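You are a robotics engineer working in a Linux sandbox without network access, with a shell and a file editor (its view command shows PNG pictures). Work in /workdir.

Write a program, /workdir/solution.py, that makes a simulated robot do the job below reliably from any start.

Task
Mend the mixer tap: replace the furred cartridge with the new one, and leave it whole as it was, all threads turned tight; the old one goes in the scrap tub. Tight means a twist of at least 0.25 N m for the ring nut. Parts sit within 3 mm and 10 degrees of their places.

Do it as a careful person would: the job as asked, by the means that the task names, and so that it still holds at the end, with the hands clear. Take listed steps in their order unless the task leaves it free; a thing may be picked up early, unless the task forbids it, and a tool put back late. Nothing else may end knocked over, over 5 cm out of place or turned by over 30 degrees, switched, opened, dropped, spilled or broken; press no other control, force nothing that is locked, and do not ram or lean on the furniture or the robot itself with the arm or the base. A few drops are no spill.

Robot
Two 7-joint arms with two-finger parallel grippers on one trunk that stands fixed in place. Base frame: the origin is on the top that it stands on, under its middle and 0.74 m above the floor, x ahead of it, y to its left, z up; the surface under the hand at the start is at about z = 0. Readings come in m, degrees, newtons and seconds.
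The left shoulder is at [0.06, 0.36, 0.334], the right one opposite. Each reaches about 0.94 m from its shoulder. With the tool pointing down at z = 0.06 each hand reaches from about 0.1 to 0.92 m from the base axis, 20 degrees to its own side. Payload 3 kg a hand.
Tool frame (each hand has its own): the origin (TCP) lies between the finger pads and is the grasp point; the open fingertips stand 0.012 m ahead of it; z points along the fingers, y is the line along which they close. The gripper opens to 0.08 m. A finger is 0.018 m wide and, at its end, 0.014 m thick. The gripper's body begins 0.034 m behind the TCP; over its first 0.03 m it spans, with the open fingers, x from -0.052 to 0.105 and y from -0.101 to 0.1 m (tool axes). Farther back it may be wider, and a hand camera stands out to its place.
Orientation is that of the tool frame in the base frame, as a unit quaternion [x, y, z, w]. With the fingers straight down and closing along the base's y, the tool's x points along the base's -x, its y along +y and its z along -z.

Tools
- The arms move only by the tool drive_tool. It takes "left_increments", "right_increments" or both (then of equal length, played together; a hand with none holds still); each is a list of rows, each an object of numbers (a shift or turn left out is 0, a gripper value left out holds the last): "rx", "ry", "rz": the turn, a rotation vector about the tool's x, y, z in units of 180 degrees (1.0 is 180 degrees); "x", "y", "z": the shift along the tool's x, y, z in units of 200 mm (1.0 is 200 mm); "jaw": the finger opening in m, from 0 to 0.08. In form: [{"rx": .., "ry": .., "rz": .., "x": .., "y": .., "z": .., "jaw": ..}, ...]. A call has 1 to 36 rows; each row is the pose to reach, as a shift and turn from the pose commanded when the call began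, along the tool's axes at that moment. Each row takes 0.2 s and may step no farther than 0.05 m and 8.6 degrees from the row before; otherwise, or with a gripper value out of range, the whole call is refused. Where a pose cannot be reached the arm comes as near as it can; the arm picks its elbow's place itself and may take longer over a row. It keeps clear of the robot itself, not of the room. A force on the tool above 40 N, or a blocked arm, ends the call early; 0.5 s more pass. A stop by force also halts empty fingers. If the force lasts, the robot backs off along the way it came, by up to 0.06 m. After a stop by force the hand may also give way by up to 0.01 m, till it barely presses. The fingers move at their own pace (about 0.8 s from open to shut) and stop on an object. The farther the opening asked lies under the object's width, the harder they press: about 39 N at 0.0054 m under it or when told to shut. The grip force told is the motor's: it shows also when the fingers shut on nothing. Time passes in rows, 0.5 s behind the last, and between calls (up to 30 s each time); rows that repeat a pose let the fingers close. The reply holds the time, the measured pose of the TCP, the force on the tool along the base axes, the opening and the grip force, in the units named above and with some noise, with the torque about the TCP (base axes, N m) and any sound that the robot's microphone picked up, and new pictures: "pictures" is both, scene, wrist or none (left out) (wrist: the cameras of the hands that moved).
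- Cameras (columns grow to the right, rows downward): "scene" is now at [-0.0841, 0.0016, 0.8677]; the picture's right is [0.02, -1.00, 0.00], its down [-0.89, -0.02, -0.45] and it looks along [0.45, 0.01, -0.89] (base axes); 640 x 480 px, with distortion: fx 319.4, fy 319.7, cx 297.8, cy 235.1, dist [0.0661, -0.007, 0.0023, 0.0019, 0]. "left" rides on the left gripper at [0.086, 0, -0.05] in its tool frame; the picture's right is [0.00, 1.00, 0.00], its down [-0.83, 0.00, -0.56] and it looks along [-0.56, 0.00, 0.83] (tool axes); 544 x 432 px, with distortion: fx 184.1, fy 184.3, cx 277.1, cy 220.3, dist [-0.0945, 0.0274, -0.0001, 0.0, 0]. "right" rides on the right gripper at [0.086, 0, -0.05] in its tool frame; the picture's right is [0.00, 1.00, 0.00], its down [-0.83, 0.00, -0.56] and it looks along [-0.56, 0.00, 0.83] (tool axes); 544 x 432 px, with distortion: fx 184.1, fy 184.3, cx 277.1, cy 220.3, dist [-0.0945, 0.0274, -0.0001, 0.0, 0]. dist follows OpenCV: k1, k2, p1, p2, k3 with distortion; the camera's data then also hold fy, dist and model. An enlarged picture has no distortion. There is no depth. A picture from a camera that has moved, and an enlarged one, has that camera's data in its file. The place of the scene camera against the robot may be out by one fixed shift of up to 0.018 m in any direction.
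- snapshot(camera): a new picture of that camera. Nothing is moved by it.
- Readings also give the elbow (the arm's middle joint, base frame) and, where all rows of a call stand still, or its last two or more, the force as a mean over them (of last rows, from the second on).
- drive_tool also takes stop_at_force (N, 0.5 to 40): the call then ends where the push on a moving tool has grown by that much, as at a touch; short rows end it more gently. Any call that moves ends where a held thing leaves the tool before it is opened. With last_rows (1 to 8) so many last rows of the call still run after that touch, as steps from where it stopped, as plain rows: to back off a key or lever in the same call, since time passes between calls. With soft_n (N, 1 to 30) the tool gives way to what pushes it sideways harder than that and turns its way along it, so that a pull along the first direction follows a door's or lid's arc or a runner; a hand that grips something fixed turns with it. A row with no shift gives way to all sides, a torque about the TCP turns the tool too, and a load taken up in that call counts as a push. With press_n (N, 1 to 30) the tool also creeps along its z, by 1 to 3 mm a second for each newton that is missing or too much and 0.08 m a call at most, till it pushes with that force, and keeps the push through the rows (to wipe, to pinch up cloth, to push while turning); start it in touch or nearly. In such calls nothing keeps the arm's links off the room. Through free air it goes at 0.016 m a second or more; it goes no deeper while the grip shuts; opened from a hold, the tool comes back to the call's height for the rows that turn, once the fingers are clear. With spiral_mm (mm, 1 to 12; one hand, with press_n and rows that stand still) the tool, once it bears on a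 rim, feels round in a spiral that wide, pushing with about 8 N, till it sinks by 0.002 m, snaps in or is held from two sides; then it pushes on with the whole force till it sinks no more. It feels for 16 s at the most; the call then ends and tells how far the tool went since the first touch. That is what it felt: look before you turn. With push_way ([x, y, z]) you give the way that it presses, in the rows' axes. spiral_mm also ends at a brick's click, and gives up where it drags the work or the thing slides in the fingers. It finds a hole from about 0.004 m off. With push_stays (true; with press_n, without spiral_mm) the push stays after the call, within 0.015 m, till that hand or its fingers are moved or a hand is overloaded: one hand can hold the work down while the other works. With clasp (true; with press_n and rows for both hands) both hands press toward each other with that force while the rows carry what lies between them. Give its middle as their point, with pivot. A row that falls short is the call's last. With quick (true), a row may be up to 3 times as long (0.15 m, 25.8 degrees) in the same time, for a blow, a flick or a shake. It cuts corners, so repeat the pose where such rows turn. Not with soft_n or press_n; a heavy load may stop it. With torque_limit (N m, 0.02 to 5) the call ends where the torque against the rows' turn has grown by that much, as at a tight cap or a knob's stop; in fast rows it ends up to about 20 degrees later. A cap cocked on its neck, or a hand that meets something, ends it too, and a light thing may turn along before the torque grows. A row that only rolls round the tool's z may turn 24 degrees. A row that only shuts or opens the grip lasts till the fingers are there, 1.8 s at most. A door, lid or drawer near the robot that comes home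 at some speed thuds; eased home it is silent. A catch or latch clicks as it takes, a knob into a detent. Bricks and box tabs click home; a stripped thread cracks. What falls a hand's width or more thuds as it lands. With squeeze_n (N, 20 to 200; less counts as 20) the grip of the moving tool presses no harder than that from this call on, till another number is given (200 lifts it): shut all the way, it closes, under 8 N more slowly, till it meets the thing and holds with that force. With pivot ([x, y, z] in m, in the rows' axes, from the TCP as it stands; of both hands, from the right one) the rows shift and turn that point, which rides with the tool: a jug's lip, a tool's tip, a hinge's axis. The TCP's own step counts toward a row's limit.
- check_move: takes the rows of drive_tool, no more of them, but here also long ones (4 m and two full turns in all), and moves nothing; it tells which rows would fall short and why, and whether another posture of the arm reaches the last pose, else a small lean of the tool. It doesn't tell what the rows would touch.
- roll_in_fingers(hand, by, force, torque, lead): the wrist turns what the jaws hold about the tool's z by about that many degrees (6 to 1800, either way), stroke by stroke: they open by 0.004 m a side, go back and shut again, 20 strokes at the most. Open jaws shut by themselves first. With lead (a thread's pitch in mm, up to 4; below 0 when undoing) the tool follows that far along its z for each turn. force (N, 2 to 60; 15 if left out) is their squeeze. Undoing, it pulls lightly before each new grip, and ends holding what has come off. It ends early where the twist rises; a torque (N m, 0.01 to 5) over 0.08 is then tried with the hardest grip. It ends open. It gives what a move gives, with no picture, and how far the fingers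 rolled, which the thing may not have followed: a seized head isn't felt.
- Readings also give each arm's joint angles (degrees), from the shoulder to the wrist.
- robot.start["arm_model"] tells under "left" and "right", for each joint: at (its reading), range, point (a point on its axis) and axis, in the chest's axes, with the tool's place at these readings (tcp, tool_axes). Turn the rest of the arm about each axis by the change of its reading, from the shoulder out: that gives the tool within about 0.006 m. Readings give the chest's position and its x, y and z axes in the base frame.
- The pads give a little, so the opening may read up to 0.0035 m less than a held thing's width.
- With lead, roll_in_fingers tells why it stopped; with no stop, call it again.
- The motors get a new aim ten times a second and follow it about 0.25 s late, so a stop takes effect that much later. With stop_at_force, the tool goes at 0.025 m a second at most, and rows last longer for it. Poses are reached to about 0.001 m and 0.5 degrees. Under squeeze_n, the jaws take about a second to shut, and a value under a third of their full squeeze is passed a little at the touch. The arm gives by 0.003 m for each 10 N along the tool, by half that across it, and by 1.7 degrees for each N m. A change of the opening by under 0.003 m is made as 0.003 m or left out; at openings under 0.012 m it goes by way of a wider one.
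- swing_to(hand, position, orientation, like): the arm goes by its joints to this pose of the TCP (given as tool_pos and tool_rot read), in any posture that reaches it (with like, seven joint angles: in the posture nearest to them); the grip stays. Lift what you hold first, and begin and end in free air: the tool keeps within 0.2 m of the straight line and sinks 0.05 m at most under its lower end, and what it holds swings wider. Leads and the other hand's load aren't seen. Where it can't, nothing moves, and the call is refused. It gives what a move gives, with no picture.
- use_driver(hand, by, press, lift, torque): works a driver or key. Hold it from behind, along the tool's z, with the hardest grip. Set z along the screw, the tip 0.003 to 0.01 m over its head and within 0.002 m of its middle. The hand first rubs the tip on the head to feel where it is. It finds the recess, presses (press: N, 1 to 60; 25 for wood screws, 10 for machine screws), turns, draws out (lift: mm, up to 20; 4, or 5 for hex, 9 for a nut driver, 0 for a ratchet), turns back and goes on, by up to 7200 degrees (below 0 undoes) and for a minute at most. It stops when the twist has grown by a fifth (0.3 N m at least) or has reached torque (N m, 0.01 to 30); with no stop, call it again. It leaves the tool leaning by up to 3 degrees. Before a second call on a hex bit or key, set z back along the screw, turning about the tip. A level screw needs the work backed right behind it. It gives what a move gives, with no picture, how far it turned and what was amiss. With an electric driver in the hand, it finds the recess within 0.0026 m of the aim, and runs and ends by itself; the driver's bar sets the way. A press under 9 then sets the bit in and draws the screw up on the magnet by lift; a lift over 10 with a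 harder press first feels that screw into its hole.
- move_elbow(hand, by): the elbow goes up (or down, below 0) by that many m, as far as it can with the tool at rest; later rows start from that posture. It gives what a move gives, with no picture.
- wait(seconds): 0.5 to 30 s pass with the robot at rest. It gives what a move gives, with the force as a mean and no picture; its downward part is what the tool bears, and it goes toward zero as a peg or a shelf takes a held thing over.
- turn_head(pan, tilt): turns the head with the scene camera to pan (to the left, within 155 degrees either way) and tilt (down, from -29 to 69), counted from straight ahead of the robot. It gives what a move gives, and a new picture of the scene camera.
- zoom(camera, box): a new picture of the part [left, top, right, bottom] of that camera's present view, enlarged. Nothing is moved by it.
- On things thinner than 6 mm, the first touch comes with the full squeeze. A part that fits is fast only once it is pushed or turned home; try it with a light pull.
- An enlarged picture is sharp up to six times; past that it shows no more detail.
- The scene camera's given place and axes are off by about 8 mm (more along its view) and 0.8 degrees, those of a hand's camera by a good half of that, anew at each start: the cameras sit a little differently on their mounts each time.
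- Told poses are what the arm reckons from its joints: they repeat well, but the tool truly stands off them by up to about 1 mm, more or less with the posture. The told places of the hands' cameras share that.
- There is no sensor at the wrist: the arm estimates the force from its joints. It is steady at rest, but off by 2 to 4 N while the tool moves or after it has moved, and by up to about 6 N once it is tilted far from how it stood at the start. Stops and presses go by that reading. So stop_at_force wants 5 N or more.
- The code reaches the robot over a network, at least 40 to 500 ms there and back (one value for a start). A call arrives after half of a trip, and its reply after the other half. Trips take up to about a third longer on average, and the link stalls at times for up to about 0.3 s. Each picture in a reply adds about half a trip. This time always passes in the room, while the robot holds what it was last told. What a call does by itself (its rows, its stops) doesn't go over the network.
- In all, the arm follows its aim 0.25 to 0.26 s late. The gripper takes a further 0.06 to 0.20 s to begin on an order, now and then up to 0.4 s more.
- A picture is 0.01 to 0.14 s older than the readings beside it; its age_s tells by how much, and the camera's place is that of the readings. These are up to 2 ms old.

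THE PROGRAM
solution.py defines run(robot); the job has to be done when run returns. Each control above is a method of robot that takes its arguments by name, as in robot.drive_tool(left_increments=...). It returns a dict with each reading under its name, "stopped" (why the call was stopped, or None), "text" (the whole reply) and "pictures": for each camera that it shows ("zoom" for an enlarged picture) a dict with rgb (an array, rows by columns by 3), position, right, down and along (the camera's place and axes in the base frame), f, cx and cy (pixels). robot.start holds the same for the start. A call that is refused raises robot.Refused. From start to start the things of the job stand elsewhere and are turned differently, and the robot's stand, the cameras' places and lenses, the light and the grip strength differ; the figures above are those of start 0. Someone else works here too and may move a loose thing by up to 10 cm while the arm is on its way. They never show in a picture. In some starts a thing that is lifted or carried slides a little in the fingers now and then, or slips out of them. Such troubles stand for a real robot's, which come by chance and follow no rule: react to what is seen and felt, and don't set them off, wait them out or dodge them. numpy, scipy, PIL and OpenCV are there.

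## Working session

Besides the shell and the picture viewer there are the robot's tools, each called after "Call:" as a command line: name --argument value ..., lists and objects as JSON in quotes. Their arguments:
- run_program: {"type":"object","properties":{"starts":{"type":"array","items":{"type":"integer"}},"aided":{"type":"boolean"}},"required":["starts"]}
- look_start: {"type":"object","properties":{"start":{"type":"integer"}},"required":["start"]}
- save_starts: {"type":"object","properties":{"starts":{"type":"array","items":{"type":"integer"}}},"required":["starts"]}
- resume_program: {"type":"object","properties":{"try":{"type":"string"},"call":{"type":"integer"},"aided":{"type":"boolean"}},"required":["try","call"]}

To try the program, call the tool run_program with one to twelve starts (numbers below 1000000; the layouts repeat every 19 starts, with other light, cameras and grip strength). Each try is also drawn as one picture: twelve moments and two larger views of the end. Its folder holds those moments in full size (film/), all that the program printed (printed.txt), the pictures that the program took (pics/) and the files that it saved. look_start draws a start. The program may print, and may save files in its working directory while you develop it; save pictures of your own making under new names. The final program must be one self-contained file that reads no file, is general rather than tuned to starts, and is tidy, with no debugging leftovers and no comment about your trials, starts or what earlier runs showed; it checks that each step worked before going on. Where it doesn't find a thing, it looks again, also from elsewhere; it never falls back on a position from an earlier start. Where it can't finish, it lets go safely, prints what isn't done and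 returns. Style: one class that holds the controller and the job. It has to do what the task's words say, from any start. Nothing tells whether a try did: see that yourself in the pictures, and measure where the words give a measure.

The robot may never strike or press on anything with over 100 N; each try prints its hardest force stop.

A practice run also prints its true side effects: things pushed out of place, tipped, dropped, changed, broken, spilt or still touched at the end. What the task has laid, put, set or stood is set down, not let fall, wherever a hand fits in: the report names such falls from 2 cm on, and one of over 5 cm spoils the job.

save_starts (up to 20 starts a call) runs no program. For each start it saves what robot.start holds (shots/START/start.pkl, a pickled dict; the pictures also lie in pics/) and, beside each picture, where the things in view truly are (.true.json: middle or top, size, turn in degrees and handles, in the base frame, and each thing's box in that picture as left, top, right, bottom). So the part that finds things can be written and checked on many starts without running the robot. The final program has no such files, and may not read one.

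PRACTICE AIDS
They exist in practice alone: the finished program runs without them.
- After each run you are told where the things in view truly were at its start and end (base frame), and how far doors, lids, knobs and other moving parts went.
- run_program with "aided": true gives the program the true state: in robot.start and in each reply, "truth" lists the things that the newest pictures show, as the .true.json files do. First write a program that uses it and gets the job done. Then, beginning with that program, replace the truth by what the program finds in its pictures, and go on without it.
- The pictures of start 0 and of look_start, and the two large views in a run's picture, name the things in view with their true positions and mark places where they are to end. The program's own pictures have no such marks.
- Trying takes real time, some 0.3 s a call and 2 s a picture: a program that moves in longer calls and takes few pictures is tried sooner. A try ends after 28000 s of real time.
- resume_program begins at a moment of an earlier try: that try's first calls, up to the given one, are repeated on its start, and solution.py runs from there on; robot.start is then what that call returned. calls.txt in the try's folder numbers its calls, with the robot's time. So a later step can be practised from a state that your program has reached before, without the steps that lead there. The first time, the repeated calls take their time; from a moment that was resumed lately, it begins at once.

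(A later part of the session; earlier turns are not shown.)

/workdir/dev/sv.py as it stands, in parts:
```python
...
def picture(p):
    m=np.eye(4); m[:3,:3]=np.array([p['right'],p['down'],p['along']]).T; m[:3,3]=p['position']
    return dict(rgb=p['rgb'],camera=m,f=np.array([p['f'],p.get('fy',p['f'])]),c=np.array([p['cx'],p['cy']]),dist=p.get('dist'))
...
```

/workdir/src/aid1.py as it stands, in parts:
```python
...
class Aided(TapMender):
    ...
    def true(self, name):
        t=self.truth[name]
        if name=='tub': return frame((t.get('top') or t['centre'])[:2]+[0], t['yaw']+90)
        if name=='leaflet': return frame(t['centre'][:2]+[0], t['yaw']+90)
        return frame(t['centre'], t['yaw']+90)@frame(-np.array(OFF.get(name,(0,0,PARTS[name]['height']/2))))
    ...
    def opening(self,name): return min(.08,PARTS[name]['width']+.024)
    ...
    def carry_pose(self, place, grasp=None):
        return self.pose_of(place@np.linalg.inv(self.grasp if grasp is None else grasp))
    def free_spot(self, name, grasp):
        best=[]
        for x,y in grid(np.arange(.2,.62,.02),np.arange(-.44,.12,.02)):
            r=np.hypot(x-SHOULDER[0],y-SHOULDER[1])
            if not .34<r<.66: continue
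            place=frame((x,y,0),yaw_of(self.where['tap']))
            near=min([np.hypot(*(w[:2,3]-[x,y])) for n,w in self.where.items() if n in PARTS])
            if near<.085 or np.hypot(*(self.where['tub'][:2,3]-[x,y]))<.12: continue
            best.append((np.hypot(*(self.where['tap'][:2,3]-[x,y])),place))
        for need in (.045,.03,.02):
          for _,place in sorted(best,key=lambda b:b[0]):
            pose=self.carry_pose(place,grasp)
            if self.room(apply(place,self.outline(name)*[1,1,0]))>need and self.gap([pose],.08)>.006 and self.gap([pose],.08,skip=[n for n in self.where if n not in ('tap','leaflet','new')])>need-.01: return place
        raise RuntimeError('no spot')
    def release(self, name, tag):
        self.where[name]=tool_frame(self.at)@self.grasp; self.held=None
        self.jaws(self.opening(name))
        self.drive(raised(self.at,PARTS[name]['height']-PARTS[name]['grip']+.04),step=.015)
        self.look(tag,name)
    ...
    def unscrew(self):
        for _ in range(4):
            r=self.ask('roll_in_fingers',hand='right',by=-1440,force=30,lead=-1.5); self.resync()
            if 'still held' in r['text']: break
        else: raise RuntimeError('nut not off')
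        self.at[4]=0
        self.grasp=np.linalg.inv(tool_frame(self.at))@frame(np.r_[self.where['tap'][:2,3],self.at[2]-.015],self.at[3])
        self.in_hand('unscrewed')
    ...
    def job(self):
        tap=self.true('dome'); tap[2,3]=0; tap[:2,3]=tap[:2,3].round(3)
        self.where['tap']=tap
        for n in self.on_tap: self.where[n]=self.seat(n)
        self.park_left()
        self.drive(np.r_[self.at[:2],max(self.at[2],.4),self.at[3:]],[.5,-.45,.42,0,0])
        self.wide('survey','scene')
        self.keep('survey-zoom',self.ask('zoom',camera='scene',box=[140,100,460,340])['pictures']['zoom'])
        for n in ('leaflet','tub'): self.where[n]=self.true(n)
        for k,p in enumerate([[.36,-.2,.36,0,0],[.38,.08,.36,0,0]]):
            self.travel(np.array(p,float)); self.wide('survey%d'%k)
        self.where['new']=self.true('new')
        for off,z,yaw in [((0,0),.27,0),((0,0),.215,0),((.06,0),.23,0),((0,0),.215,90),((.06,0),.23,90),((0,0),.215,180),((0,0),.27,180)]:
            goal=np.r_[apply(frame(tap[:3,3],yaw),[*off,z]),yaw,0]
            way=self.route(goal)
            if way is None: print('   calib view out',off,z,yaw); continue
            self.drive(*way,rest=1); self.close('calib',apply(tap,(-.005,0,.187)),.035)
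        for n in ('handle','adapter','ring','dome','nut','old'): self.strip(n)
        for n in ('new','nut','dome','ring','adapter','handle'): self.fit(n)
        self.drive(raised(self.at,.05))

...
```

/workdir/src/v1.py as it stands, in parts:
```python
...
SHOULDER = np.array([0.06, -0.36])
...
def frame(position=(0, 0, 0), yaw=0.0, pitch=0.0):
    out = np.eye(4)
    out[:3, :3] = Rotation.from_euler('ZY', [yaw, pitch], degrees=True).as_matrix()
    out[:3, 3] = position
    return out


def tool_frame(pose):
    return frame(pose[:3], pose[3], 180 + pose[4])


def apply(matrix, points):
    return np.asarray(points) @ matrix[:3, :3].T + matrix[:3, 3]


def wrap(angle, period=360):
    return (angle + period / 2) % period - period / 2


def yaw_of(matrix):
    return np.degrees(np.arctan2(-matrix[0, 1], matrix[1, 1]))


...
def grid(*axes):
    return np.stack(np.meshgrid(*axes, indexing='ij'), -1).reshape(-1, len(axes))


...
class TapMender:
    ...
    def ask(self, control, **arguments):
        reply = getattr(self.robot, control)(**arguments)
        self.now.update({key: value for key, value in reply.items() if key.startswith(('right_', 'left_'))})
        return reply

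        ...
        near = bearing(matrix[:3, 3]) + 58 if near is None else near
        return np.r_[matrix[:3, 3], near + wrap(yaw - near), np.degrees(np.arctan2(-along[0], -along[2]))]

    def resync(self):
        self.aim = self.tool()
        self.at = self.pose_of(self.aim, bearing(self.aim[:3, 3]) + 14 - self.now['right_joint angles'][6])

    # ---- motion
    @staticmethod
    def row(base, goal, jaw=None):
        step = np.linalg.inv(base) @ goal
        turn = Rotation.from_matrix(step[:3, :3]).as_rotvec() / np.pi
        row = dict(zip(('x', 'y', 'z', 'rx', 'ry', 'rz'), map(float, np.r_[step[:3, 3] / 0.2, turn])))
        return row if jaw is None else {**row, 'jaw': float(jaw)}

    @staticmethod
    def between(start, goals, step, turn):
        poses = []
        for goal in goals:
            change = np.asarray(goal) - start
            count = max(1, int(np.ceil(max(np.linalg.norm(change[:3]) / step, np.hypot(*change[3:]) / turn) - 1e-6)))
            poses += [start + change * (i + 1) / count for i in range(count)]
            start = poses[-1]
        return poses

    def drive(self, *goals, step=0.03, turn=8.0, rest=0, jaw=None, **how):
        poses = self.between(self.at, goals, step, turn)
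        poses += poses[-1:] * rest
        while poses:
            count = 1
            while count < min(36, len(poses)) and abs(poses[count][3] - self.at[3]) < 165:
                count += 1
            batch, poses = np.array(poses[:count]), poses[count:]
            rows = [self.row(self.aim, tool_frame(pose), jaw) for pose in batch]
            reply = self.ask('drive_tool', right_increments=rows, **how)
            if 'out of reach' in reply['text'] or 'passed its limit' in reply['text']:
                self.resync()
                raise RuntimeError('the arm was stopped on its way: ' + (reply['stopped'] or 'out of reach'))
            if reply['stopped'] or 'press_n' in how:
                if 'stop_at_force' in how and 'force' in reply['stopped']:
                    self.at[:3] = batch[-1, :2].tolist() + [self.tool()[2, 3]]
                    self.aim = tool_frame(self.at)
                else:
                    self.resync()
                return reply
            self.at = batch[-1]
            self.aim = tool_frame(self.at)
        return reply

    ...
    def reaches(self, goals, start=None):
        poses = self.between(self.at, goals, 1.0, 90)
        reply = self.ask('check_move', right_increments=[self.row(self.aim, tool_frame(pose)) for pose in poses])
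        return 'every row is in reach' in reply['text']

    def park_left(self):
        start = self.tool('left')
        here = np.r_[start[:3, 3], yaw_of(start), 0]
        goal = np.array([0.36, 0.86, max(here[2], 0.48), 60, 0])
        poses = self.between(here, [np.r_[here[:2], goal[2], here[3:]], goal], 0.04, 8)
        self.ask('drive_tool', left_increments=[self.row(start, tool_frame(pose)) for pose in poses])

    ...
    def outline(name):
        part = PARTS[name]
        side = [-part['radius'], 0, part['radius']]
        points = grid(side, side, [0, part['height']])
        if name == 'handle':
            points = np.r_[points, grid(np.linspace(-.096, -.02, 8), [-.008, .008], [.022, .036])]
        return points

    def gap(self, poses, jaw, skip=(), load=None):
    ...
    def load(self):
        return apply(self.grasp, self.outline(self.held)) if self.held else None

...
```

View /tmp/a.png

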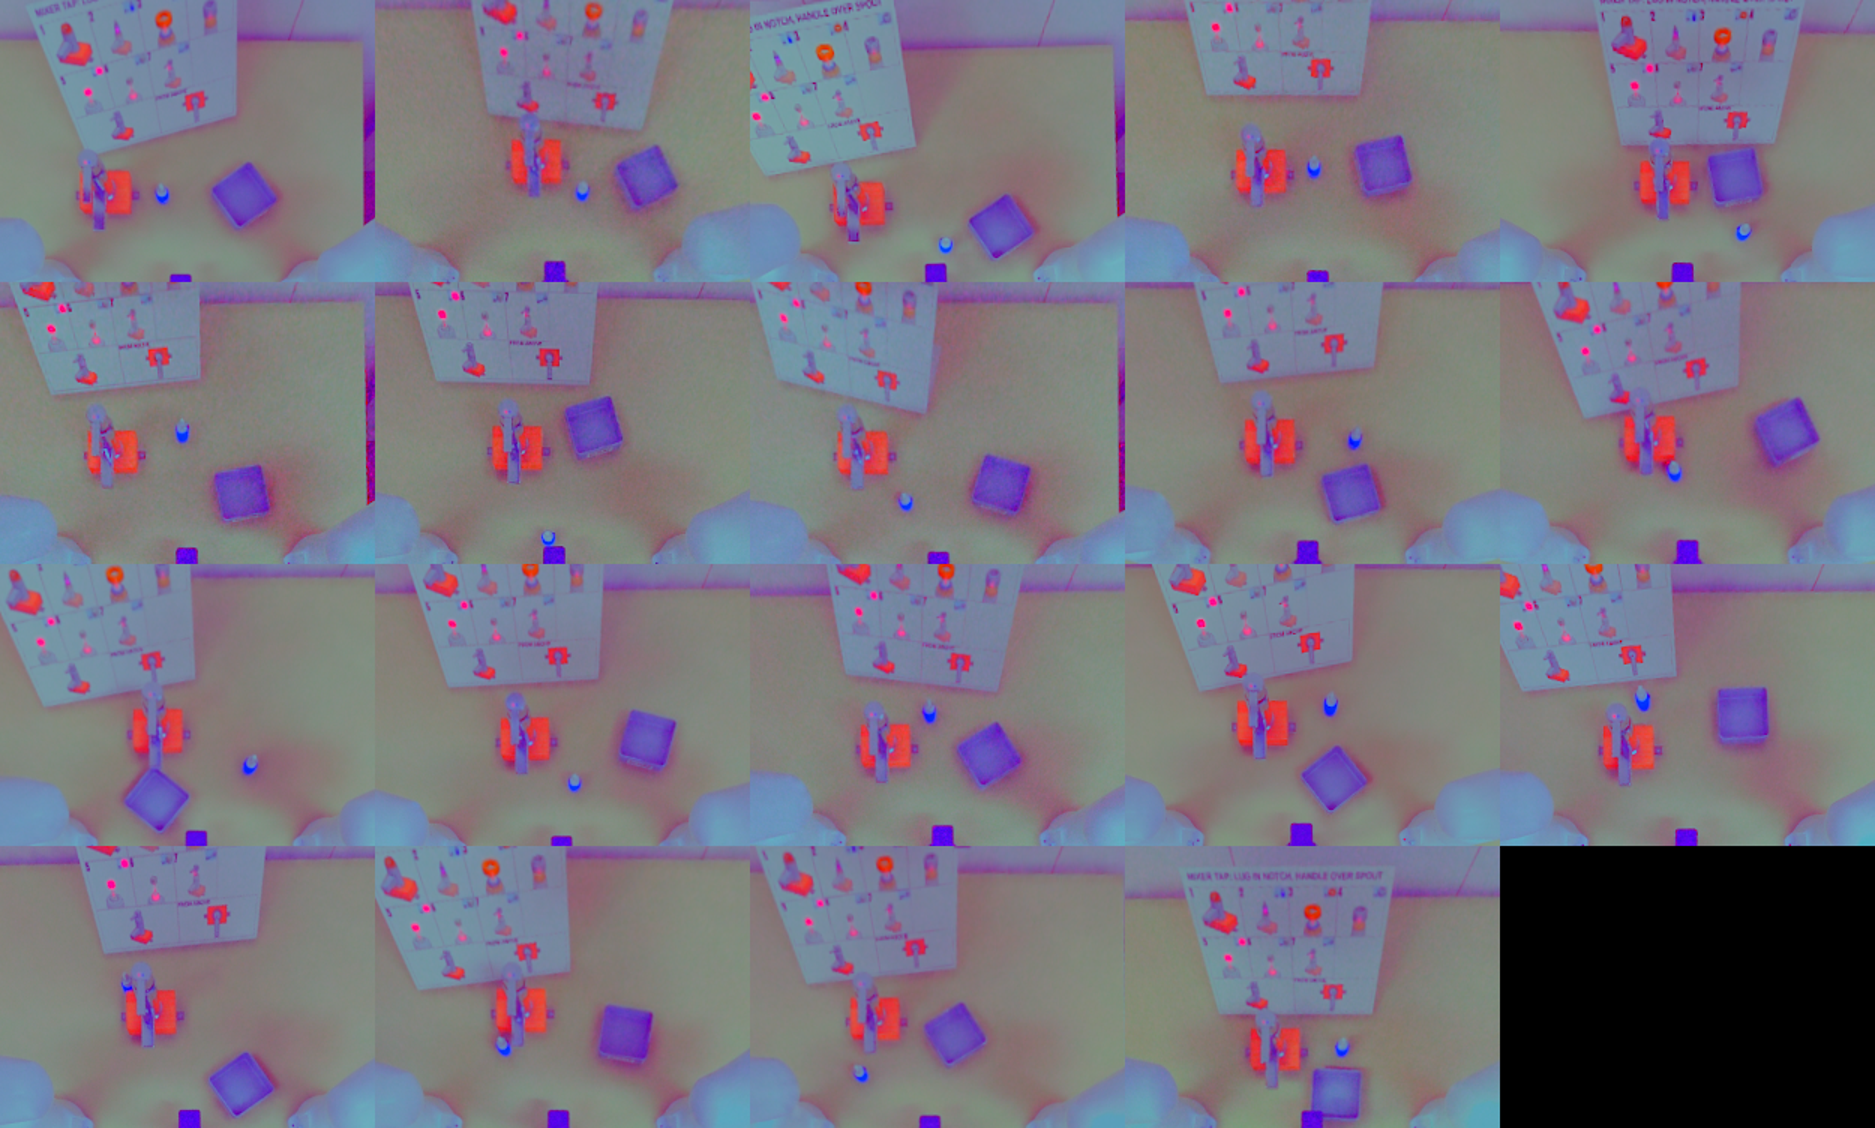

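```bash
cd /workdir; cat > src/see1.py <<'E'

def as_picture(p, camera=None):
    if camera is None:
        camera = frame(p['position'])
        camera[:3, :3] = np.array([p['right'], p['down'], p['along']]).T
    return dict(rgb=p['rgb'], camera=camera, f=np.array([p['f'], p.get('fy', p['f'])]), c=np.array([p['cx'], p['cy']]), dist=p.get('dist'))

def project(picture, points):
    seen = apply(np.linalg.inv(picture['camera']), points)
    flat = seen[..., :2] / np.maximum(seen[..., 2:], 1e-3)
    if picture['dist'] is not None:
        square = np.minimum((flat ** 2).sum(-1, keepdims=True), 4)
        flat = flat * (1 + picture['dist'][0] * square + picture['dist'][1] * square ** 2)
    return flat * picture['f'] + picture['c']

def sample(image, pixels):
    flat = pixels.reshape(-1, 2).astype(np.float32)
    flat = np.pad(flat, ((0, -len(flat) % 1024), (0, 0))).reshape(-1, 1024, 2)
    out = cv2.remap(image, flat, None, cv2.INTER_LINEAR)
    return out.reshape(-1, *image.shape[2:])[:pixels.size // 2].reshape(pixels.shape[:-1] + image.shape[2:])

def ramp(value, low, high):
    return np.clip((value - low) / (high - low), 0, 1).astype(np.float32)

def colours(picture, table=None):
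    light = np.log(cv2.GaussianBlur(picture['rgb'].astype(np.float32), (0, 0), 0.8) + 8)
    if table is None:
        seen = sample(light, project(picture, grid(np.arange(.12, .42, .01), np.arange(-.3, .3, .01), [0])))
        table = np.median(seen[seen[:, 0] > 0], 0)
    red, green, blue = np.moveaxis(light - table, -1, 0)
    return dict(wood=ramp(red - green, .06, .14) * ramp(green - blue, .02, .08) * ramp(red - green, .5, .35),
                grey=ramp(blue - red, .09, .15) * ramp(blue - red, .4, .3) * ramp(green, -.05, -.25),
                pale=ramp(blue - red, .04, .09), blue=ramp(blue - red, .4, .6),
                table=ramp(abs(blue - red), .09, .04))

def template(name):
    if name == 'leaflet':
        def face(up, across): return np.array([(-.0965 + .134 * u, y, .265 * u) for u in up for y in across])
        inside = np.r_[face([.03], np.linspace(-.2, .2, 21)), face(np.linspace(.1, .6, 8), [-.2, .2])]
        outside = np.r_[grid([-.105], np.linspace(-.2, .2, 21), [0]), face(np.linspace(.1, .6, 8), [-.22, .22])]
        return [('pale', inside, .5), ('table', outside, .5), ('pale', face(np.linspace(.1, .9, 6), np.linspace(-.16, .16, 6)), .3)]
    def rim(x, y, z):
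        t = np.linspace(-1, 1, 9)
        return np.r_[grid([-x, x], y * t, [z]), grid(x * t, [-y, y], [z])]
    if name == 'tub':
        return [('grey', rim(.057, .057, .035), .4), ('grey', rim(.035, .035, .02), .3), ('table', rim(.082, .082, .02), .3)]
    if name == 'tap':
        return [('wood', rim(.043, .058, .035), .5), ('wood', rim(.03, .045, .035), .3), ('table', rim(.068, .083, .02), .3)]

def match(picture, maps, name, centre, span, step, yaws):
    shifts = grid(np.arange(-span[0], span[0] + 1e-9, step), np.arange(-span[1], span[1] + 1e-9, step), [0]) + centre
    best = (-1, None)
    for yaw in yaws:
        score = sum(weight * sample(maps[key], project(picture, shifts[:, None] + apply(frame(yaw=yaw), points))).mean(1) for key, points, weight in template(name))
        if score.max() > best[0]: best = (score.max(), frame(shifts[score.argmax()], yaw))
    return best

def spot(picture, name):
    maps = colours(picture)
    centre, span, yaws = {'leaflet': ((.6, 0, 0), (.25, .42), np.arange(-45, 46, 5)), 'tub': ((.33, 0, 0), (.25, .4), np.arange(-45, 45, 15)), 'tap': ((.35, 0, 0), (.25, .4), np.arange(-45, 45, 15))}[name]
    _, place = match(picture, maps, name, centre, span, .012, yaws)
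    return match(picture, maps, name, place[:3, 3], (.021, .021), .003, yaw_of(place) + np.arange(-9, 10, 1.5))
E
cat > dev/sv2.py <<'E'
import sys, pickle, json, glob, time
exec(open('/workdir/src/v1.py').read()); exec(open('/workdir/src/see1.py').read())
np.set_printoptions(precision=3, suppress=True, linewidth=200)
for s in range(19):
    st=pickle.load(open(f'shots/{s}/start.pkl','rb')); p=as_picture(st['pictures']['scene'])
    T={t['name']:t for t in json.load(open(glob.glob(f'shots/{s}/pics/*scene.true.json')[0]))['things']}
    t0=time.time(); o=f'{s:2d}'
    for n,k,per in (('leaflet','leaflet',360),('tub','scrap tub',90),('tap','dome cover',180)):
        sc,W=spot(p,n)
        if k in T:
            c=T[k].get('centre') or T[k]['top']; o+=f' | {n} {sc:.2f} err {((W[:2,3]-c[:2])*1000).round()} {wrap(yaw_of(W)-T[k]["yaw"]-90,per):.0f}'
        else: o+=f' | {n} {sc:.2f} at {W[:2,3]} {yaw_of(W):.0f}'
    print(o, round(time.time()-t0,1))
E
python3 dev/sv2.py
```

```text
 0 | leaflet 1.25 err [-19.  11.] -1 | tub 1.00 err [-22.  15.] 0 | tap 0.74 err [-25.  18.] 3 0.9
 1 | leaflet 1.22 err [20. 19.] -0 | tub 0.99 err [12. 18.] 1 | tap 0.90 err [12. 18.] 0 0.9
 2 | leaflet 1.24 err [-3.  6.] 2 | tub 0.99 err [8. 5.] 2 | tap 0.76 err [-8.  6.] 6 0.8
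 3 | leaflet 1.24 at [0.659 0.078] -0 | tub 0.99 err [-13. -16.] -1 | tap 0.91 err [-15. -16.] 2 0.8
 4 | leaflet 1.20 err [8. 8.] 0 | tub 0.97 err [5. 8.] -4 | tap 0.90 err [5. 6.] 0 0.8
 5 | leaflet 1.22 err [-14.   0.] -1 | tub 0.94 err [-5.  6.] -2 | tap 0.85 err [-15.  -3.] 2 0.8
 6 | leaflet 1.26 err [ 0. 18.] -0 | tub 0.99 err [-2. 18.] -1 | tap 0.91 err [ 0. 19.] 3 0.8
 7 | leaflet 1.24 err [-11.  -6.] 1 | tub 0.99 err [-13.   0.] 0 | tap 0.84 err [-15.  -6.] 2 0.8
 8 | leaflet 1.25 err [22. 14.] -1 | tub 0.99 err [17. 10.] 0 | tap 0.90 err [18. 10.] 2 0.7
 9 | leaflet 1.23 err [31. -3.] 1 | tub 0.99 err [29. -9.] -0 | tap 0.88 err [24. -2.] 2 0.8
10 | leaflet 1.23 err [  1. -27.] 0 | tub 0.96 err [ -4. -24.] 2 | tap 0.90 err [ -3. -23.] 2 0.8
11 | leaflet 1.27 err [-24.  -2.] -1 | tub 0.98 err [-21.   4.] 0 | tap 0.91 err [-27.  -5.] 0 0.7
12 | leaflet 1.26 err [16. -9.] 0 | tub 1.00 err [ 11. -10.] -2 | tap 0.90 err [  5. -13.] 3 0.7
13 | leaflet 1.23 err [23. 32.] 2 | tub 0.99 err [18. 28.] 6 | tap 0.91 err [18. 28.] 2 0.7
14 | leaflet 1.26 err [9. 8.] 0 | tub 0.99 err [9. 2.] 1 | tap 0.90 err [-1.  5.] 4 0.8
15 | leaflet 1.26 err [-1. -5.] 0 | tub 0.98 err [ 1. -6.] -0 | tap 0.89 err [-3. -8.] 3 0.9
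16 | leaflet 1.24 err [11.  9.] 1 | tub 0.98 err [ 2. 11.] 0 | tap 0.90 err [6. 7.] 0 0.9
17 | leaflet 1.21 err [-17.  15.] -0 | tub 0.98 err [-17.  22.] 1 | tap 0.85 err [-21.  14.] 4 0.8
18 | leaflet 1.21 err [ 6. -3.] 0 | tub 0.89 err [0. 1.] -3 | tap 0.87 err [-5. -5.] 4 0.8
```

```bash
cd /workdir; python3 - <<'E'
s=open('src/v1.py').read()
a=s.index("    @staticmethod\n    def row("); b=s.index("    @staticmethod\n    def between")
s=s[:a]+'''    @staticmethod
    def rows(base, poses, jaw=None):
        rows, last = [], np.zeros(3)
        for pose in poses:
            step = np.linalg.inv(base) @ tool_frame(pose)
            turn = Rotation.from_matrix(step[:3, :3]).as_rotvec() / np.pi
            around = turn - 2 * turn / max(np.linalg.norm(turn), 1e-9)
            last = min(turn, around, key=lambda option: np.linalg.norm(option - last)) if turn.any() else turn
            rows.append(dict(zip(('x', 'y', 'z', 'rx', 'ry', 'rz'), map(float, np.r_[step[:3, 3] / 0.2, last]))))
            if jaw is not None:
                rows[-1]['jaw'] = float(jaw)
        return rows

'''+s[b:]
s=s.replace("rows = [self.row(self.aim, tool_frame(pose), jaw) for pose in batch]","rows = self.rows(self.aim, batch, jaw)")
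s=s.replace("right_increments=[self.row(self.aim, tool_frame(pose)) for pose in poses]","right_increments=self.rows(self.aim, poses)")
s=s.replace("left_increments=[self.row(start, tool_frame(pose)) for pose in poses]","left_increments=self.rows(start, poses)")
s=s.replace("self.between(self.at, goals, 1.0, 90)","self.between(self.at, goals, 1.0, 60)")
open('src/v1.py','w').write(s)
s=open('src/aid1.py').read()
a=s.index("    def free_spot("); b=s.index("    def release(")
s=s[:a]+'''    def free_spot(self, name, grasp):
        best=[]
        for x,y in grid(np.arange(.16,.66,.02),np.arange(-.40,.3,.02)):
            r=np.hypot(x-SHOULDER[0],y-SHOULDER[1])
            if not .3<r<.72 or np.hypot(x,y)<.22 or np.hypot(x-.06,y-.36)<.3 or x>self.where['tap'][0,3]+.3: continue
            if np.abs(apply(np.linalg.inv(self.where['tub']),(x,y,0))[:2]).max()<.07: continue
            place=frame((x,y,0),yaw_of(self.where['tap']))
            room=self.room(apply(place,self.outline(name)*[1,1,0]))
            if room>.018: best.append((np.hypot(*(self.where['tap'][:2,3]-[x,y]))-10*min(room,.05),place))
        for _,place in sorted(best,key=lambda b:b[0]):
            pose=self.carry_pose(place,grasp)
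            if self.gap([pose],self.opening(name))>.006 and self.gap([pose],.08,skip=[n for n in self.where if n not in ('tap','leaflet','new')])>.025: return place
        raise RuntimeError('no spot')
'''+s[b:]
s=s.replace("""        for n in ('leaflet','tub'): self.where[n]=self.true(n)
""","""        self.where['tub']=self.true('tub')
        pic=as_picture(self.ask('snapshot',camera='scene')['pictures']['scene'])
        self.where['leaflet']=spot(pic,'leaflet')[1]; self.where['leaflet'][:2,3]+=tap[:2,3]-spot(pic,'tap')[1][:2,3]
""")
s=s.replace("""        self.at[4]=0
""","""        self.at[4]=0; print('   joints',self.now['right_joint angles'],self.at)
""")
open('src/aid1.py','w').write(s)
E
cat src/v1.py src/see1.py src/aid1.py > solution.py; python3 -c "import solution"
```

```text
(no output)
```

Call:
run_program --starts '[1,2,3]' --aided true

```text
start 1: the program ran to its end; ended at 634 s after 307 calls; force stops 0; side effects: none; picture: runs/022_start1/film.png
truly, at the start (base frame, m): new cartridge middle [0.273, -0.073, 0.04], turned 28.0 degrees; dome cover middle [0.355, 0.05, 0.135], turned -90.0 degrees; mixer handle middle [0.318, 0.05, 0.174], turned -90.0 degrees; scrap tub top [0.308, -0.241, 0.004], turned 26.0 degrees; leaflet middle [0.567, -0.037, 0.133], turned -96.0 degrees
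truly, at the end (base frame, m): dome cover middle [0.355, 0.05, 0.135], turned -90.0 degrees; mixer handle middle [0.318, 0.05, 0.174], turned -89.0 degrees; furred cartridge middle [0.307, -0.24, 0.044], turned -90.0 degrees; scrap tub top [0.308, -0.241, 0.004], turned 26.0 degrees; leaflet middle [0.574, -0.025, 0.133], turned -95.0 degrees; scrap tub middle [0.308, -0.241, 0.02], turned 26.0 degrees
6 (right hand): force'] z 0.153 F [-2.0, 1.6, 0.6] w 0.024
   new touch at 0.0 mm over seat; lateral [0.4 0. ]
    new [0.353, 0.05, 0.135] [0.095, 0.174] -89.0 0
348.9 pick nut [  0.361   -0.4      0.0148 179.      -0.    ]
      386.1 drive_tool ['stopped in row 18 (right hand): force'] z 0.1473 F [-0.5, 0.3, -1.6] w 0.0483
   nut touch at 5.3 mm over seat; lateral [0.2 0. ]
      450.8 roll_in_fingers ['fingers rolled: 920.0', 'strokes: 6'] z 0.1435 F [-1.5, 0.2, -1.6] w 0.0732
      477.0 roll_in_fingers ['fingers rolled: 156.0', 'strokes: 3', 'stopped: the twist at the wrist rose to the torque asked for'] z 0.1433 F [-1.1, -1.0, -2.7] w 0.0725
482.1 pick dome [ 0.58   -0.4     0.0253  0.     -0.    ]
      490.8 drive_tool ['the right forearm leant on something, up to 6 N'] z 0.0348 F [0.7, 0.0, 1.6] w 0.0795
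      520.0 drive_tool ['stopped in row 22 (right hand): force'] z 0.1455 F [-0.3, 1.0, -0.7] w 0.055
   dome touch at 2.5 mm over seat; lateral [-0.3  0.1]
      522.6 drive_tool ['heard: snap'] z 0.1399 F [-5.6, -4.7, 24.1] w 0.055
   dome pressed to -3.1 mm [-5.6, -4.7, 24.1]
    dome [0.355, 0.05, 0.135] [0.118, 0.152] -90.0 0
527.2 pick ring [ 0.48   -0.38    0.0128  0.     -0.    ]
   !! gripped ring in hand shifted [-1.4 -0.5 -0.4] tilt 0 yaw 0 w 0.024 g 33.8
      559.1 drive_tool ['stopped in row 10 (right hand): force'] z 0.1654 F [-1.3, 0.0, 0.4] w 0.024
   ring touch at -0.2 mm over seat; lateral [0.3 0.5]
    ring [0.355, 0.051, 0.158] [0.153, 0.163] -90.0 0
561.9 pick adapter [ 0.4    -0.34    0.0159  0.     -0.    ]
      590.1 drive_tool ['stopped in row 4 (right hand): force'] z 0.1883 F [-1.0, -0.5, -2.2] w 0.0147
   adapter touch at 9.3 mm over seat; lateral [-0.1  0.3]
   adapter pressed to -0.1 mm [-6.7, -5.8, 24.0]
   !! fitted adapter off by 3 mm [0.3548 0.0503 0.1659] 0 -> [0.355 0.05  0.163] 0 tilt 0
    adapter [0.355, 0.05, 0.171] [0.163, 0.179] -90.0 0
597.3 pick handle [ 0.36    0.26    0.0192  0.     -0.    ]
   !! gripped handle in hand shifted [ 1.6  0.  -1.2] tilt 0 yaw 1 w 0.046 g 33.3
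      625.0 drive_tool ['stopped in row 11 (right hand): force'] z 0.1763 F [-1.5, 0.1, 0.6] w 0.046
   handle touch at 1.5 mm over seat; lateral [-0.7  0.1]
      627.6 drive_tool ['heard: snap'] z 0.175 F [-10.6, -5.6, 24.6] w 0.046
   handle pressed to 0.2 mm [-10.6, -5.6, 24.6]
   !! fitted handle off by 3 mm [0.3538 0.0499 0.1592] 0 -> [0.3545 0.0506 0.156 ] 1 tilt 0
    handle [0.318, 0.05, 0.174] [0.156, 0.192] -89.0 0
DONE

start 2: the program ran to its end; ended at 494 s after 305 calls; force stops 0; side effects: none; picture: runs/022_start2/film.png
truly, at the start (base frame, m): new cartridge middle [0.14, -0.027, 0.04], turned 134.0 degrees; dome cover middle [0.255, 0.2, 0.135], turned -90.0 degrees; mixer handle middle [0.218, 0.2, 0.174], turned -90.0 degrees; scrap tub top [0.18, -0.174, 0.004], turned -57.0 degrees; leaflet middle [0.476, 0.27, 0.133], turned -80.0 degrees
truly, at the end (base frame, m): dome cover middle [0.255, 0.2, 0.136], turned -90.0 degrees; mixer handle middle [0.218, 0.2, 0.174], turned -90.0 degrees; furred cartridge middle [0.179, -0.175, 0.044], turned -60.0 degrees; scrap tub top [0.18, -0.174, 0.004], turned -57.0 degrees; leaflet middle [0.476, 0.27, 0.133], turned -80.0 degrees
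   472.0 drive_tool ['hardest press of base, trunk or arm so far: 44 N', 'stops so far: 1'] z 0.0292 F [-1.4, 0.5, -0.2] w 0.0695
      472.9 drive_tool ['hardest press of base, trunk or arm so far: 44 N', 'stops so far: 1'] z 0.0192 F [-0.6, 0.5, 0.8] w 0.0695
      474.8 drive_tool ['hardest press of base, trunk or arm so far: 44 N', 'stops so far: 1'] z 0.0191 F [-0.6, 0.4, 0.9] w 0.046
      475.9 drive_tool ['hardest press of base, trunk or arm so far: 44 N', 'stops so far: 1'] z 0.0386 F [-2.1, 0.3, -1.9] w 0.046
      479.8 drive_tool ['hardest press of base, trunk or arm so far: 44 N', 'stops so far: 1'] z 0.2095 F [-1.0, 0.2, 0.7] w 0.046
   !! over handle in hand shifted [ 0.9 -0.1 -1.5] tilt 0 yaw 0 w 0.046 g 39.0
      480.9 drive_tool ['hardest press of base, trunk or arm so far: 44 N', 'stops so far: 1'] z 0.1997 F [-0.8, 1.5, -1.0] w 0.046
      481.8 drive_tool ['hardest press of base, trunk or arm so far: 44 N', 'stops so far: 1'] z 0.2009 F [-0.6, 1.7, -0.8] w 0.046
      482.8 drive_tool ['hardest press of base, trunk or arm so far: 44 N', 'stops so far: 1'] z 0.2018 F [-0.8, 1.3, -0.7] w 0.046
      483.8 drive_tool ['hardest press of base, trunk or arm so far: 44 N', 'stops so far: 1'] z 0.2017 F [-0.7, 1.3, -0.6] w 0.046
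      484.7 drive_tool ['hardest press of base, trunk or arm so far: 44 N', 'stops so far: 1'] z 0.2012 F [-0.8, 0.2, -0.3] w 0.046
      487.3 drive_tool ['hardest press of base, trunk or arm so far: 44 N', 'stops so far: 1', 'stopped in row 10 (right hand): force'] z 0.1786 F [-1.4, 0.3, -0.3] w 0.046
   handle touch at 4.1 mm over seat; lateral [0.3 0.3]
      489.6 drive_tool ['heard: snap', 'hardest press of base, trunk or arm so far: 44 N', 'stops so far: 1'] z 0.1748 F [-6.8, -9.8, 24.8] w 0.046
   handle pressed to 0.3 mm [-6.8, -9.8, 24.8]
      490.6 drive_tool ['hardest press of base, trunk or arm so far: 44 N', 'stops so far: 1'] z 0.1748 F [-5.7, -7.3, 17.8] w 0.046
      492.0 drive_tool ['hardest press of base, trunk or arm so far: 44 N', 'stops so far: 1'] z 0.1748 F [-0.5, 1.1, 1.1] w 0.0699
      493.3 drive_tool ['hardest press of base, trunk or arm so far: 44 N', 'stops so far: 1'] z 0.2185 F [-0.8, 1.0, -0.1] w 0.0699
   !! fitted handle off by 3 mm [0.2539 0.1999 0.1593] 0 -> [0.2545 0.2    0.156 ] 0 tilt 0
    handle [0.218, 0.2, 0.174] [0.156, 0.192] -90.0 0
      494.4 drive_tool ['hardest press of base, trunk or arm so far: 44 N', 'stops so far: 1'] z 0.2694 F [-0.4, 0.7, -1.0] w 0.0699
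DONE

start 3: the program ran to its end; ended at 290 s after 130 calls; force stops 1, the hardest at 40 N; side effects: mx nut is still touched; picture: runs/022_start3/film.png
truly, at the start (base frame, m): new cartridge middle [0.36, 0.01, 0.04], turned -115.0 degrees; dome cover middle [0.355, 0.15, 0.135], turned -90.0 degrees; mixer handle middle [0.318, 0.15, 0.174], turned -90.0 degrees; scrap tub top [0.369, -0.174, 0.004], turned -167.0 degrees
truly, at the end (base frame, m): new cartridge middle [0.36, 0.01, 0.04], turned -115.0 degrees; hot stop ring middle [0.22, -0.101, 0.005], turned -90.0 degrees; stem adapter middle [0.5, -0.06, 0.008], turned -90.0 degrees; ring nut middle [0.482, -0.299, 0.008], turned 91.0 degrees; dome cover middle [0.52, -0.18, 0.017], turned -90.0 degrees; mixer handle middle [0.203, -0.001, 0.018], turned -90.0 degrees; furred cartridge middle [0.353, 0.15, 0.135], turned -90.0 degrees; scrap tub top [0.369, -0.174, 0.004], turned -167.0 degrees; scrap tub middle [0.369, -0.174, 0.02], turned -167.0 degrees; leaflet middle [0.67, 0.094, 0.133], turned -90.0 degrees
41.4 pick handle [ 0.355  0.15   0.176  0.    -0.   ]
      58.3 drive_tool ['heard: pop'] z 0.1887 F [-0.9, -0.3, -1.6] w 0.0458
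      69.1 drive_tool ['stopped in row 7 (right hand): force'] z 0.0198 F [-1.9, 0.6, 1.4] w 0.046
72.0 pick adapter [ 0.355  0.15   0.179  0.    -0.   ]
      94.5 drive_tool ['stopped in row 7 (right hand): force'] z 0.0161 F [-1.2, -0.4, 1.7] w 0.0146
97.2 pick ring [ 0.355  0.15   0.166  0.    -0.   ]
      121.2 drive_tool ['stopped in row 6 (right hand): force'] z 0.0133 F [-1.5, 0.3, 0.9] w 0.024
124.3 pick dome [ 0.355  0.15   0.143  0.    -0.   ]
      142.9 drive_tool ['heard: pop'] z 0.1549 F [-0.4, 0.0, -1.0] w 0.055
   !! lifted dome in hand shifted [-0.9  0.5 -1.5] tilt 0 yaw 0 w 0.055 g 39.0
      155.5 drive_tool ['stopped in row 6 (right hand): force'] z 0.024 F [-2.6, -0.5, 1.7] w 0.055
158.6 pick nut [ 0.355  0.15   0.142  0.    -0.   ]
      236.4 roll_in_fingers ['fingers rolled: -831.0', 'strokes: 6'] z 0.145 F [-0.3, 1.3, -0.4] w 0.0736
      269.6 roll_in_fingers ['fingers rolled: -350.0', 'strokes: 3', 'stopped: it has come off its thread and is still held'] z 0.1513 F [-1.6, 1.6, -1.2] w 0.0486
   joints [0.5, 44.0, 64.6, 115.3, -50.2, 54.8, -188.9] [  0.3549   0.1504   0.1513 280.5503   0.    ]
      289.5 drive_tool ['stops so far: 1, the hardest at 40 N', 'stopped in row 6 (right hand): the force on the tool passed its limit at 40 N (the readings are from after the stop); the commanded pose is now the measured one'] z 0.0146 F [-2.3, 0.3, 1.2] w 0.0485
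FAILED the arm was stopped on its way: stopped in row 6 (right hand): the force on the tool passed its limit at 40 N (the readings are from after the stop); the commanded pose is now the measured one
```

```bash
cd /workdir; grep -v "hardest press of base, trunk or arm so far: 44 N', 'stops so far: 1'\]" runs/022_start2/printed.txt | cut -c1-330 | head -50; echo; head -24 runs/022_start1/printed.txt | cut -c1-250
```

```text
      24.3 check_move ['right hand would fall short: row 2, 3 (row 2: the arm would meet the other arm; short by 0.024 m and 0.0 degrees; no clear posture reaches the last pose from here; it does with the tool turned by [0.0, 15.0, 0.0] degrees about the'] z 0.2148 F [-1.8, 0.5, 0.8] w 0.08
      24.3 check_move ['right hand would fall short: row 4, 5 (row 4: the arm would meet the other arm; short by 0.018 m and 0.0 degrees; no clear posture reaches the last pose from here; it does with the tool turned by [0.0, 15.0, 0.0] degrees about the'] z 0.2148 F [-1.8, 0.5, 0.8] w 0.08
   calib view out (0.06, 0) 0.23 90
      29.9 check_move ['right hand would fall short: row 4, 5, 6 (row 4: the arm would meet the other arm; short by 0.0 m and 60.0 degrees; another posture of the arm reaches the last pose)'] z 0.2697 F [-1.8, -0.4, -0.6] w 0.08
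29.9 pick handle [ 0.255  0.2    0.176  0.    -0.   ]
      51.8 drive_tool ['heard: pop'] z 0.1877 F [-0.7, -0.7, -1.6] w 0.0458
      60.4 drive_tool ['stopped in row 7 (right hand): force'] z 0.0195 F [-1.1, 0.2, 0.8] w 0.046
62.9 pick adapter [ 0.255  0.2    0.179  0.    -0.   ]
      79.9 drive_tool ['stopped in row 6 (right hand): force'] z 0.0161 F [-1.1, -0.5, 1.2] w 0.0147
82.3 pick ring [ 0.255  0.2    0.166  0.    -0.   ]
      104.2 drive_tool ['stopped in row 7 (right hand): force'] z 0.0136 F [-1.4, -0.8, 1.1] w 0.0239
106.5 pick dome [ 0.255  0.2    0.143  0.    -0.   ]
      116.5 drive_tool ['heard: pop'] z 0.1549 F [-0.5, 0.6, -1.1] w 0.0548
      126.4 drive_tool ['stopped in row 7 (right hand): force'] z 0.0242 F [-0.8, -1.0, 1.3] w 0.0548
128.9 pick nut [ 0.255  0.2    0.142  0.    -0.   ]
      204.2 roll_in_fingers ['fingers rolled: -841.0', 'strokes: 6'] z 0.1454 F [-0.8, 0.1, 0.0] w 0.0735
      237.2 roll_in_fingers ['fingers rolled: -360.0', 'strokes: 3', 'stopped: it has come off its thread and is still held'] z 0.1519 F [-1.6, -0.2, -2.0] w 0.0475
   joints [9.9, 47.1, 66.9, 114.4, -53.1, 56.7, -197.2] [  0.2544   0.1996   0.1519 301.0788   0.    ]
   !! carried nut in hand shifted [ 0.4 -1.2  0.9] tilt 1 yaw 167 w 0.0475 g 37.5
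      254.1 drive_tool ['stopped in row 6 (right hand): force'] z 0.0157 F [-1.3, -0.8, 1.8] w 0.0475
   !! put nut off by 1 mm [ 0.36   -0.2    -0.0002] 0 -> [ 0.361  -0.199  -0.0002] 167 tilt 0
256.4 pick old [ 0.255  0.2    0.153  0.    15.   ]
      279.1 drive_tool ['stopped in row 6 (right hand): force'] z 0.0621 F [-1.1, -1.5, 0.3] w 0.0239
281.8 pick new [  0.1391  -0.0279   0.0585 224.      -0.    ]
      307.3 drive_tool ['stopped in row 16 (right hand): force'] z 0.1537 F [-0.4, -0.3, 1.4] w 0.0239
   new touch at 0.7 mm over seat; lateral [-0.3  0.4]
    new [0.254, 0.2, 0.135] [0.095, 0.174] -91.0 0
310.1 pick nut [  0.361   -0.199    0.0148 167.      -0.    ]
      339.3 drive_tool ['stopped in row 18 (right hand): force'] z 0.1463 F [-0.3, -0.2, 2.5] w 0.0483
   nut touch at 4.3 mm over seat; lateral [-0.4  0.1]
      371.5 roll_in_fingers ['the left upper arm leant on something, up to 45 N', 'hardest press of base, trunk or arm so far: 44 N', 'stops so far: 1', 'stopped: the arm was blocked (arm near the other arm); the commanded pose is now the measured one', 'fingers rolled: 149.0', 'strokes: 6'] z 0.1457 F [-0.7, 0.8, 1.0] w 0.0733
   !! fitted nut off by 4 mm [0.255 0.2   0.127] 0 -> [0.255  0.2    0.1308] -148 tilt 0
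378.1 pick dome [ 0.46   -0.08    0.0242  0.     -0.    ]
      403.3 drive_tool ['hardest press of base, trunk or arm so far: 44 N', 'stops so far: 1', 'stopped in row 22 (right hand): force'] z 0.1441 F [-0.6, -0.8, 1.5] w 0.0548
   dome touch at 1.1 mm over seat; lateral [-0.9  0.2]
   dome pressed to -2.4 mm [-4.1, -10.5, 25.5]
    dome [0.255, 0.2, 0.136] [0.119, 0.153] -90.0 0
409.4 pick ring [ 0.36   -0.1     0.0136  0.     -0.    ]
   !! picked ring in hand shifted [-1.5 -0.5 -0. ] tilt 0 yaw 0 w 0.0239 g 39.2
      435.1 drive_tool ['hardest press of base, trunk or arm so far: 44 N', 'stops so far: 1', 'stopped in row 10 (right hand): force'] z 0.166 F [-1.7, 0.6, 1.7] w 0.0239
   ring touch at 0.0 mm over seat; lateral [0.2 0.1]
    ring [0.254, 0.201, 0.158] [0.153, 0.163] -90.0 0
437.4 pick adapter [ 0.28   -0.08    0.0161  0.     -0.    ]
      458.4 drive_tool ['hardest press of base, trunk or arm so far: 44 N', 'stops so far: 1', 'stopped in row 5 (right hand): force'] z 0.1871 F [-0.1, -0.5, 1.7] w 0.0147
   adapter touch at 8.1 mm over seat; lateral [-0.6  0.5]
   adapter pressed to -0.1 mm [-3.7, -5.6, 23.3]
   !! fitted adapter off by 3 mm [0.2551 0.2012 0.1659] 0 -> [0.256 0.201 0.163] 0 tilt 0
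    adapter [0.256, 0.201, 0.171] [0.163, 0.179] -90.0 0
464.5 pick handle [ 0.36    0.      0.0195  0.     -0.    ]
   !! over handle in hand shifted [ 0.9 -0.1 -1.5] tilt 0 yaw 0 w 0.046 g 39.0

40.3 pick handle [ 0.355  0.05   0.176  0.    -0.   ]
      59.5 drive_tool ['heard: pop'] z 0.1881 F [-1.0, 1.0, -2.8] w 0.0457
      70.1 drive_tool ['stopped in row 6 (right hand): force'] z 0.0192 F [0.7, 0.2, 0.6] w 0.046
73.0 pick adapter [ 0.355  0.05   0.179  0.    -0.   ]
      96.7 drive_tool ['stopped in row 6 (right hand): force'] z 0.0159 F [0.1, 0.9, 0.5] w 0.0147
99.7 pick ring [ 0.355  0.05   0.166  0.    -0.   ]
      124.8 drive_tool ['stopped in row 7 (right hand): force'] z 0.0128 F [-0.8, 1.0, -0.9] w 0.024
127.7 pick dome [ 0.355  0.05   0.143  0.    -0.   ]
      140.6 drive_tool ['heard: pop'] z 0.1549 F [-2.6, 0.2, -1.0] w 0.055
      154.6 drive_tool ['stopped in row 7 (right hand): force'] z 0.0253 F [0.3, 0.2, 0.5] w 0.055
157.6 pick nut [ 0.355  0.05   0.142  0.    -0.   ]
      237.1 roll_in_fingers ['fingers rolled: -950.0', 'strokes: 6'] z 0.1456 F [-0.4, 1.4, -0.8] w 0.0735
      255.4 roll_in_fingers ['fingers rolled: -180.0', 'strokes: 2', 'stopped: it has come off its thread and is still held'] z 0.1515 F [0.8, 1.1, -3.6] w 0.0485
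   joints [-74.6, -15.1, 130.3, 136.4, 19.8, 34.5, -190.1] [  0.3548   0.0502   0.1515 230.5653   0.    ]
      274.8 drive_tool ['stopped in row 6 (right hand): force'] z 0.0153 F [-0.5, 0.0, 0.1] w 0.0485
   !! put nut off by 1 mm [ 0.36   -0.4     0.0003] 0 -> [ 0.361  -0.4    -0.0002] 179 tilt 0
277.4 pick old [ 0.355  0.05   0.153  0.    -0.   ]
      309.9 drive_tool ['stopped in row 6 (right hand): force'] z 0.062 F [-0.1, 0.3, 1.8] w 0.024
313.2 pick new [  0.2724  -0.0719   0.0585 118.      -0.    ]
      345.6 drive_tool ['stopped in row 16 (right hand): force'] z 0.153 F [-2.0, 1.6, 0.6] w 0.024
   new touch at 0.0 mm over seat; lateral [0.4 0. ]
    new [0.353, 0.05, 0.135] [0.095, 0.174] -89.0 0
348.9 pick nut [  0.361   -0.4      0.0148 179.      -0.    ]
      386.1 drive_tool ['stopped in row 18 (right hand): force'] z 0.1473 F [-0.5, 0.3, -1.6] w 0.0483
```

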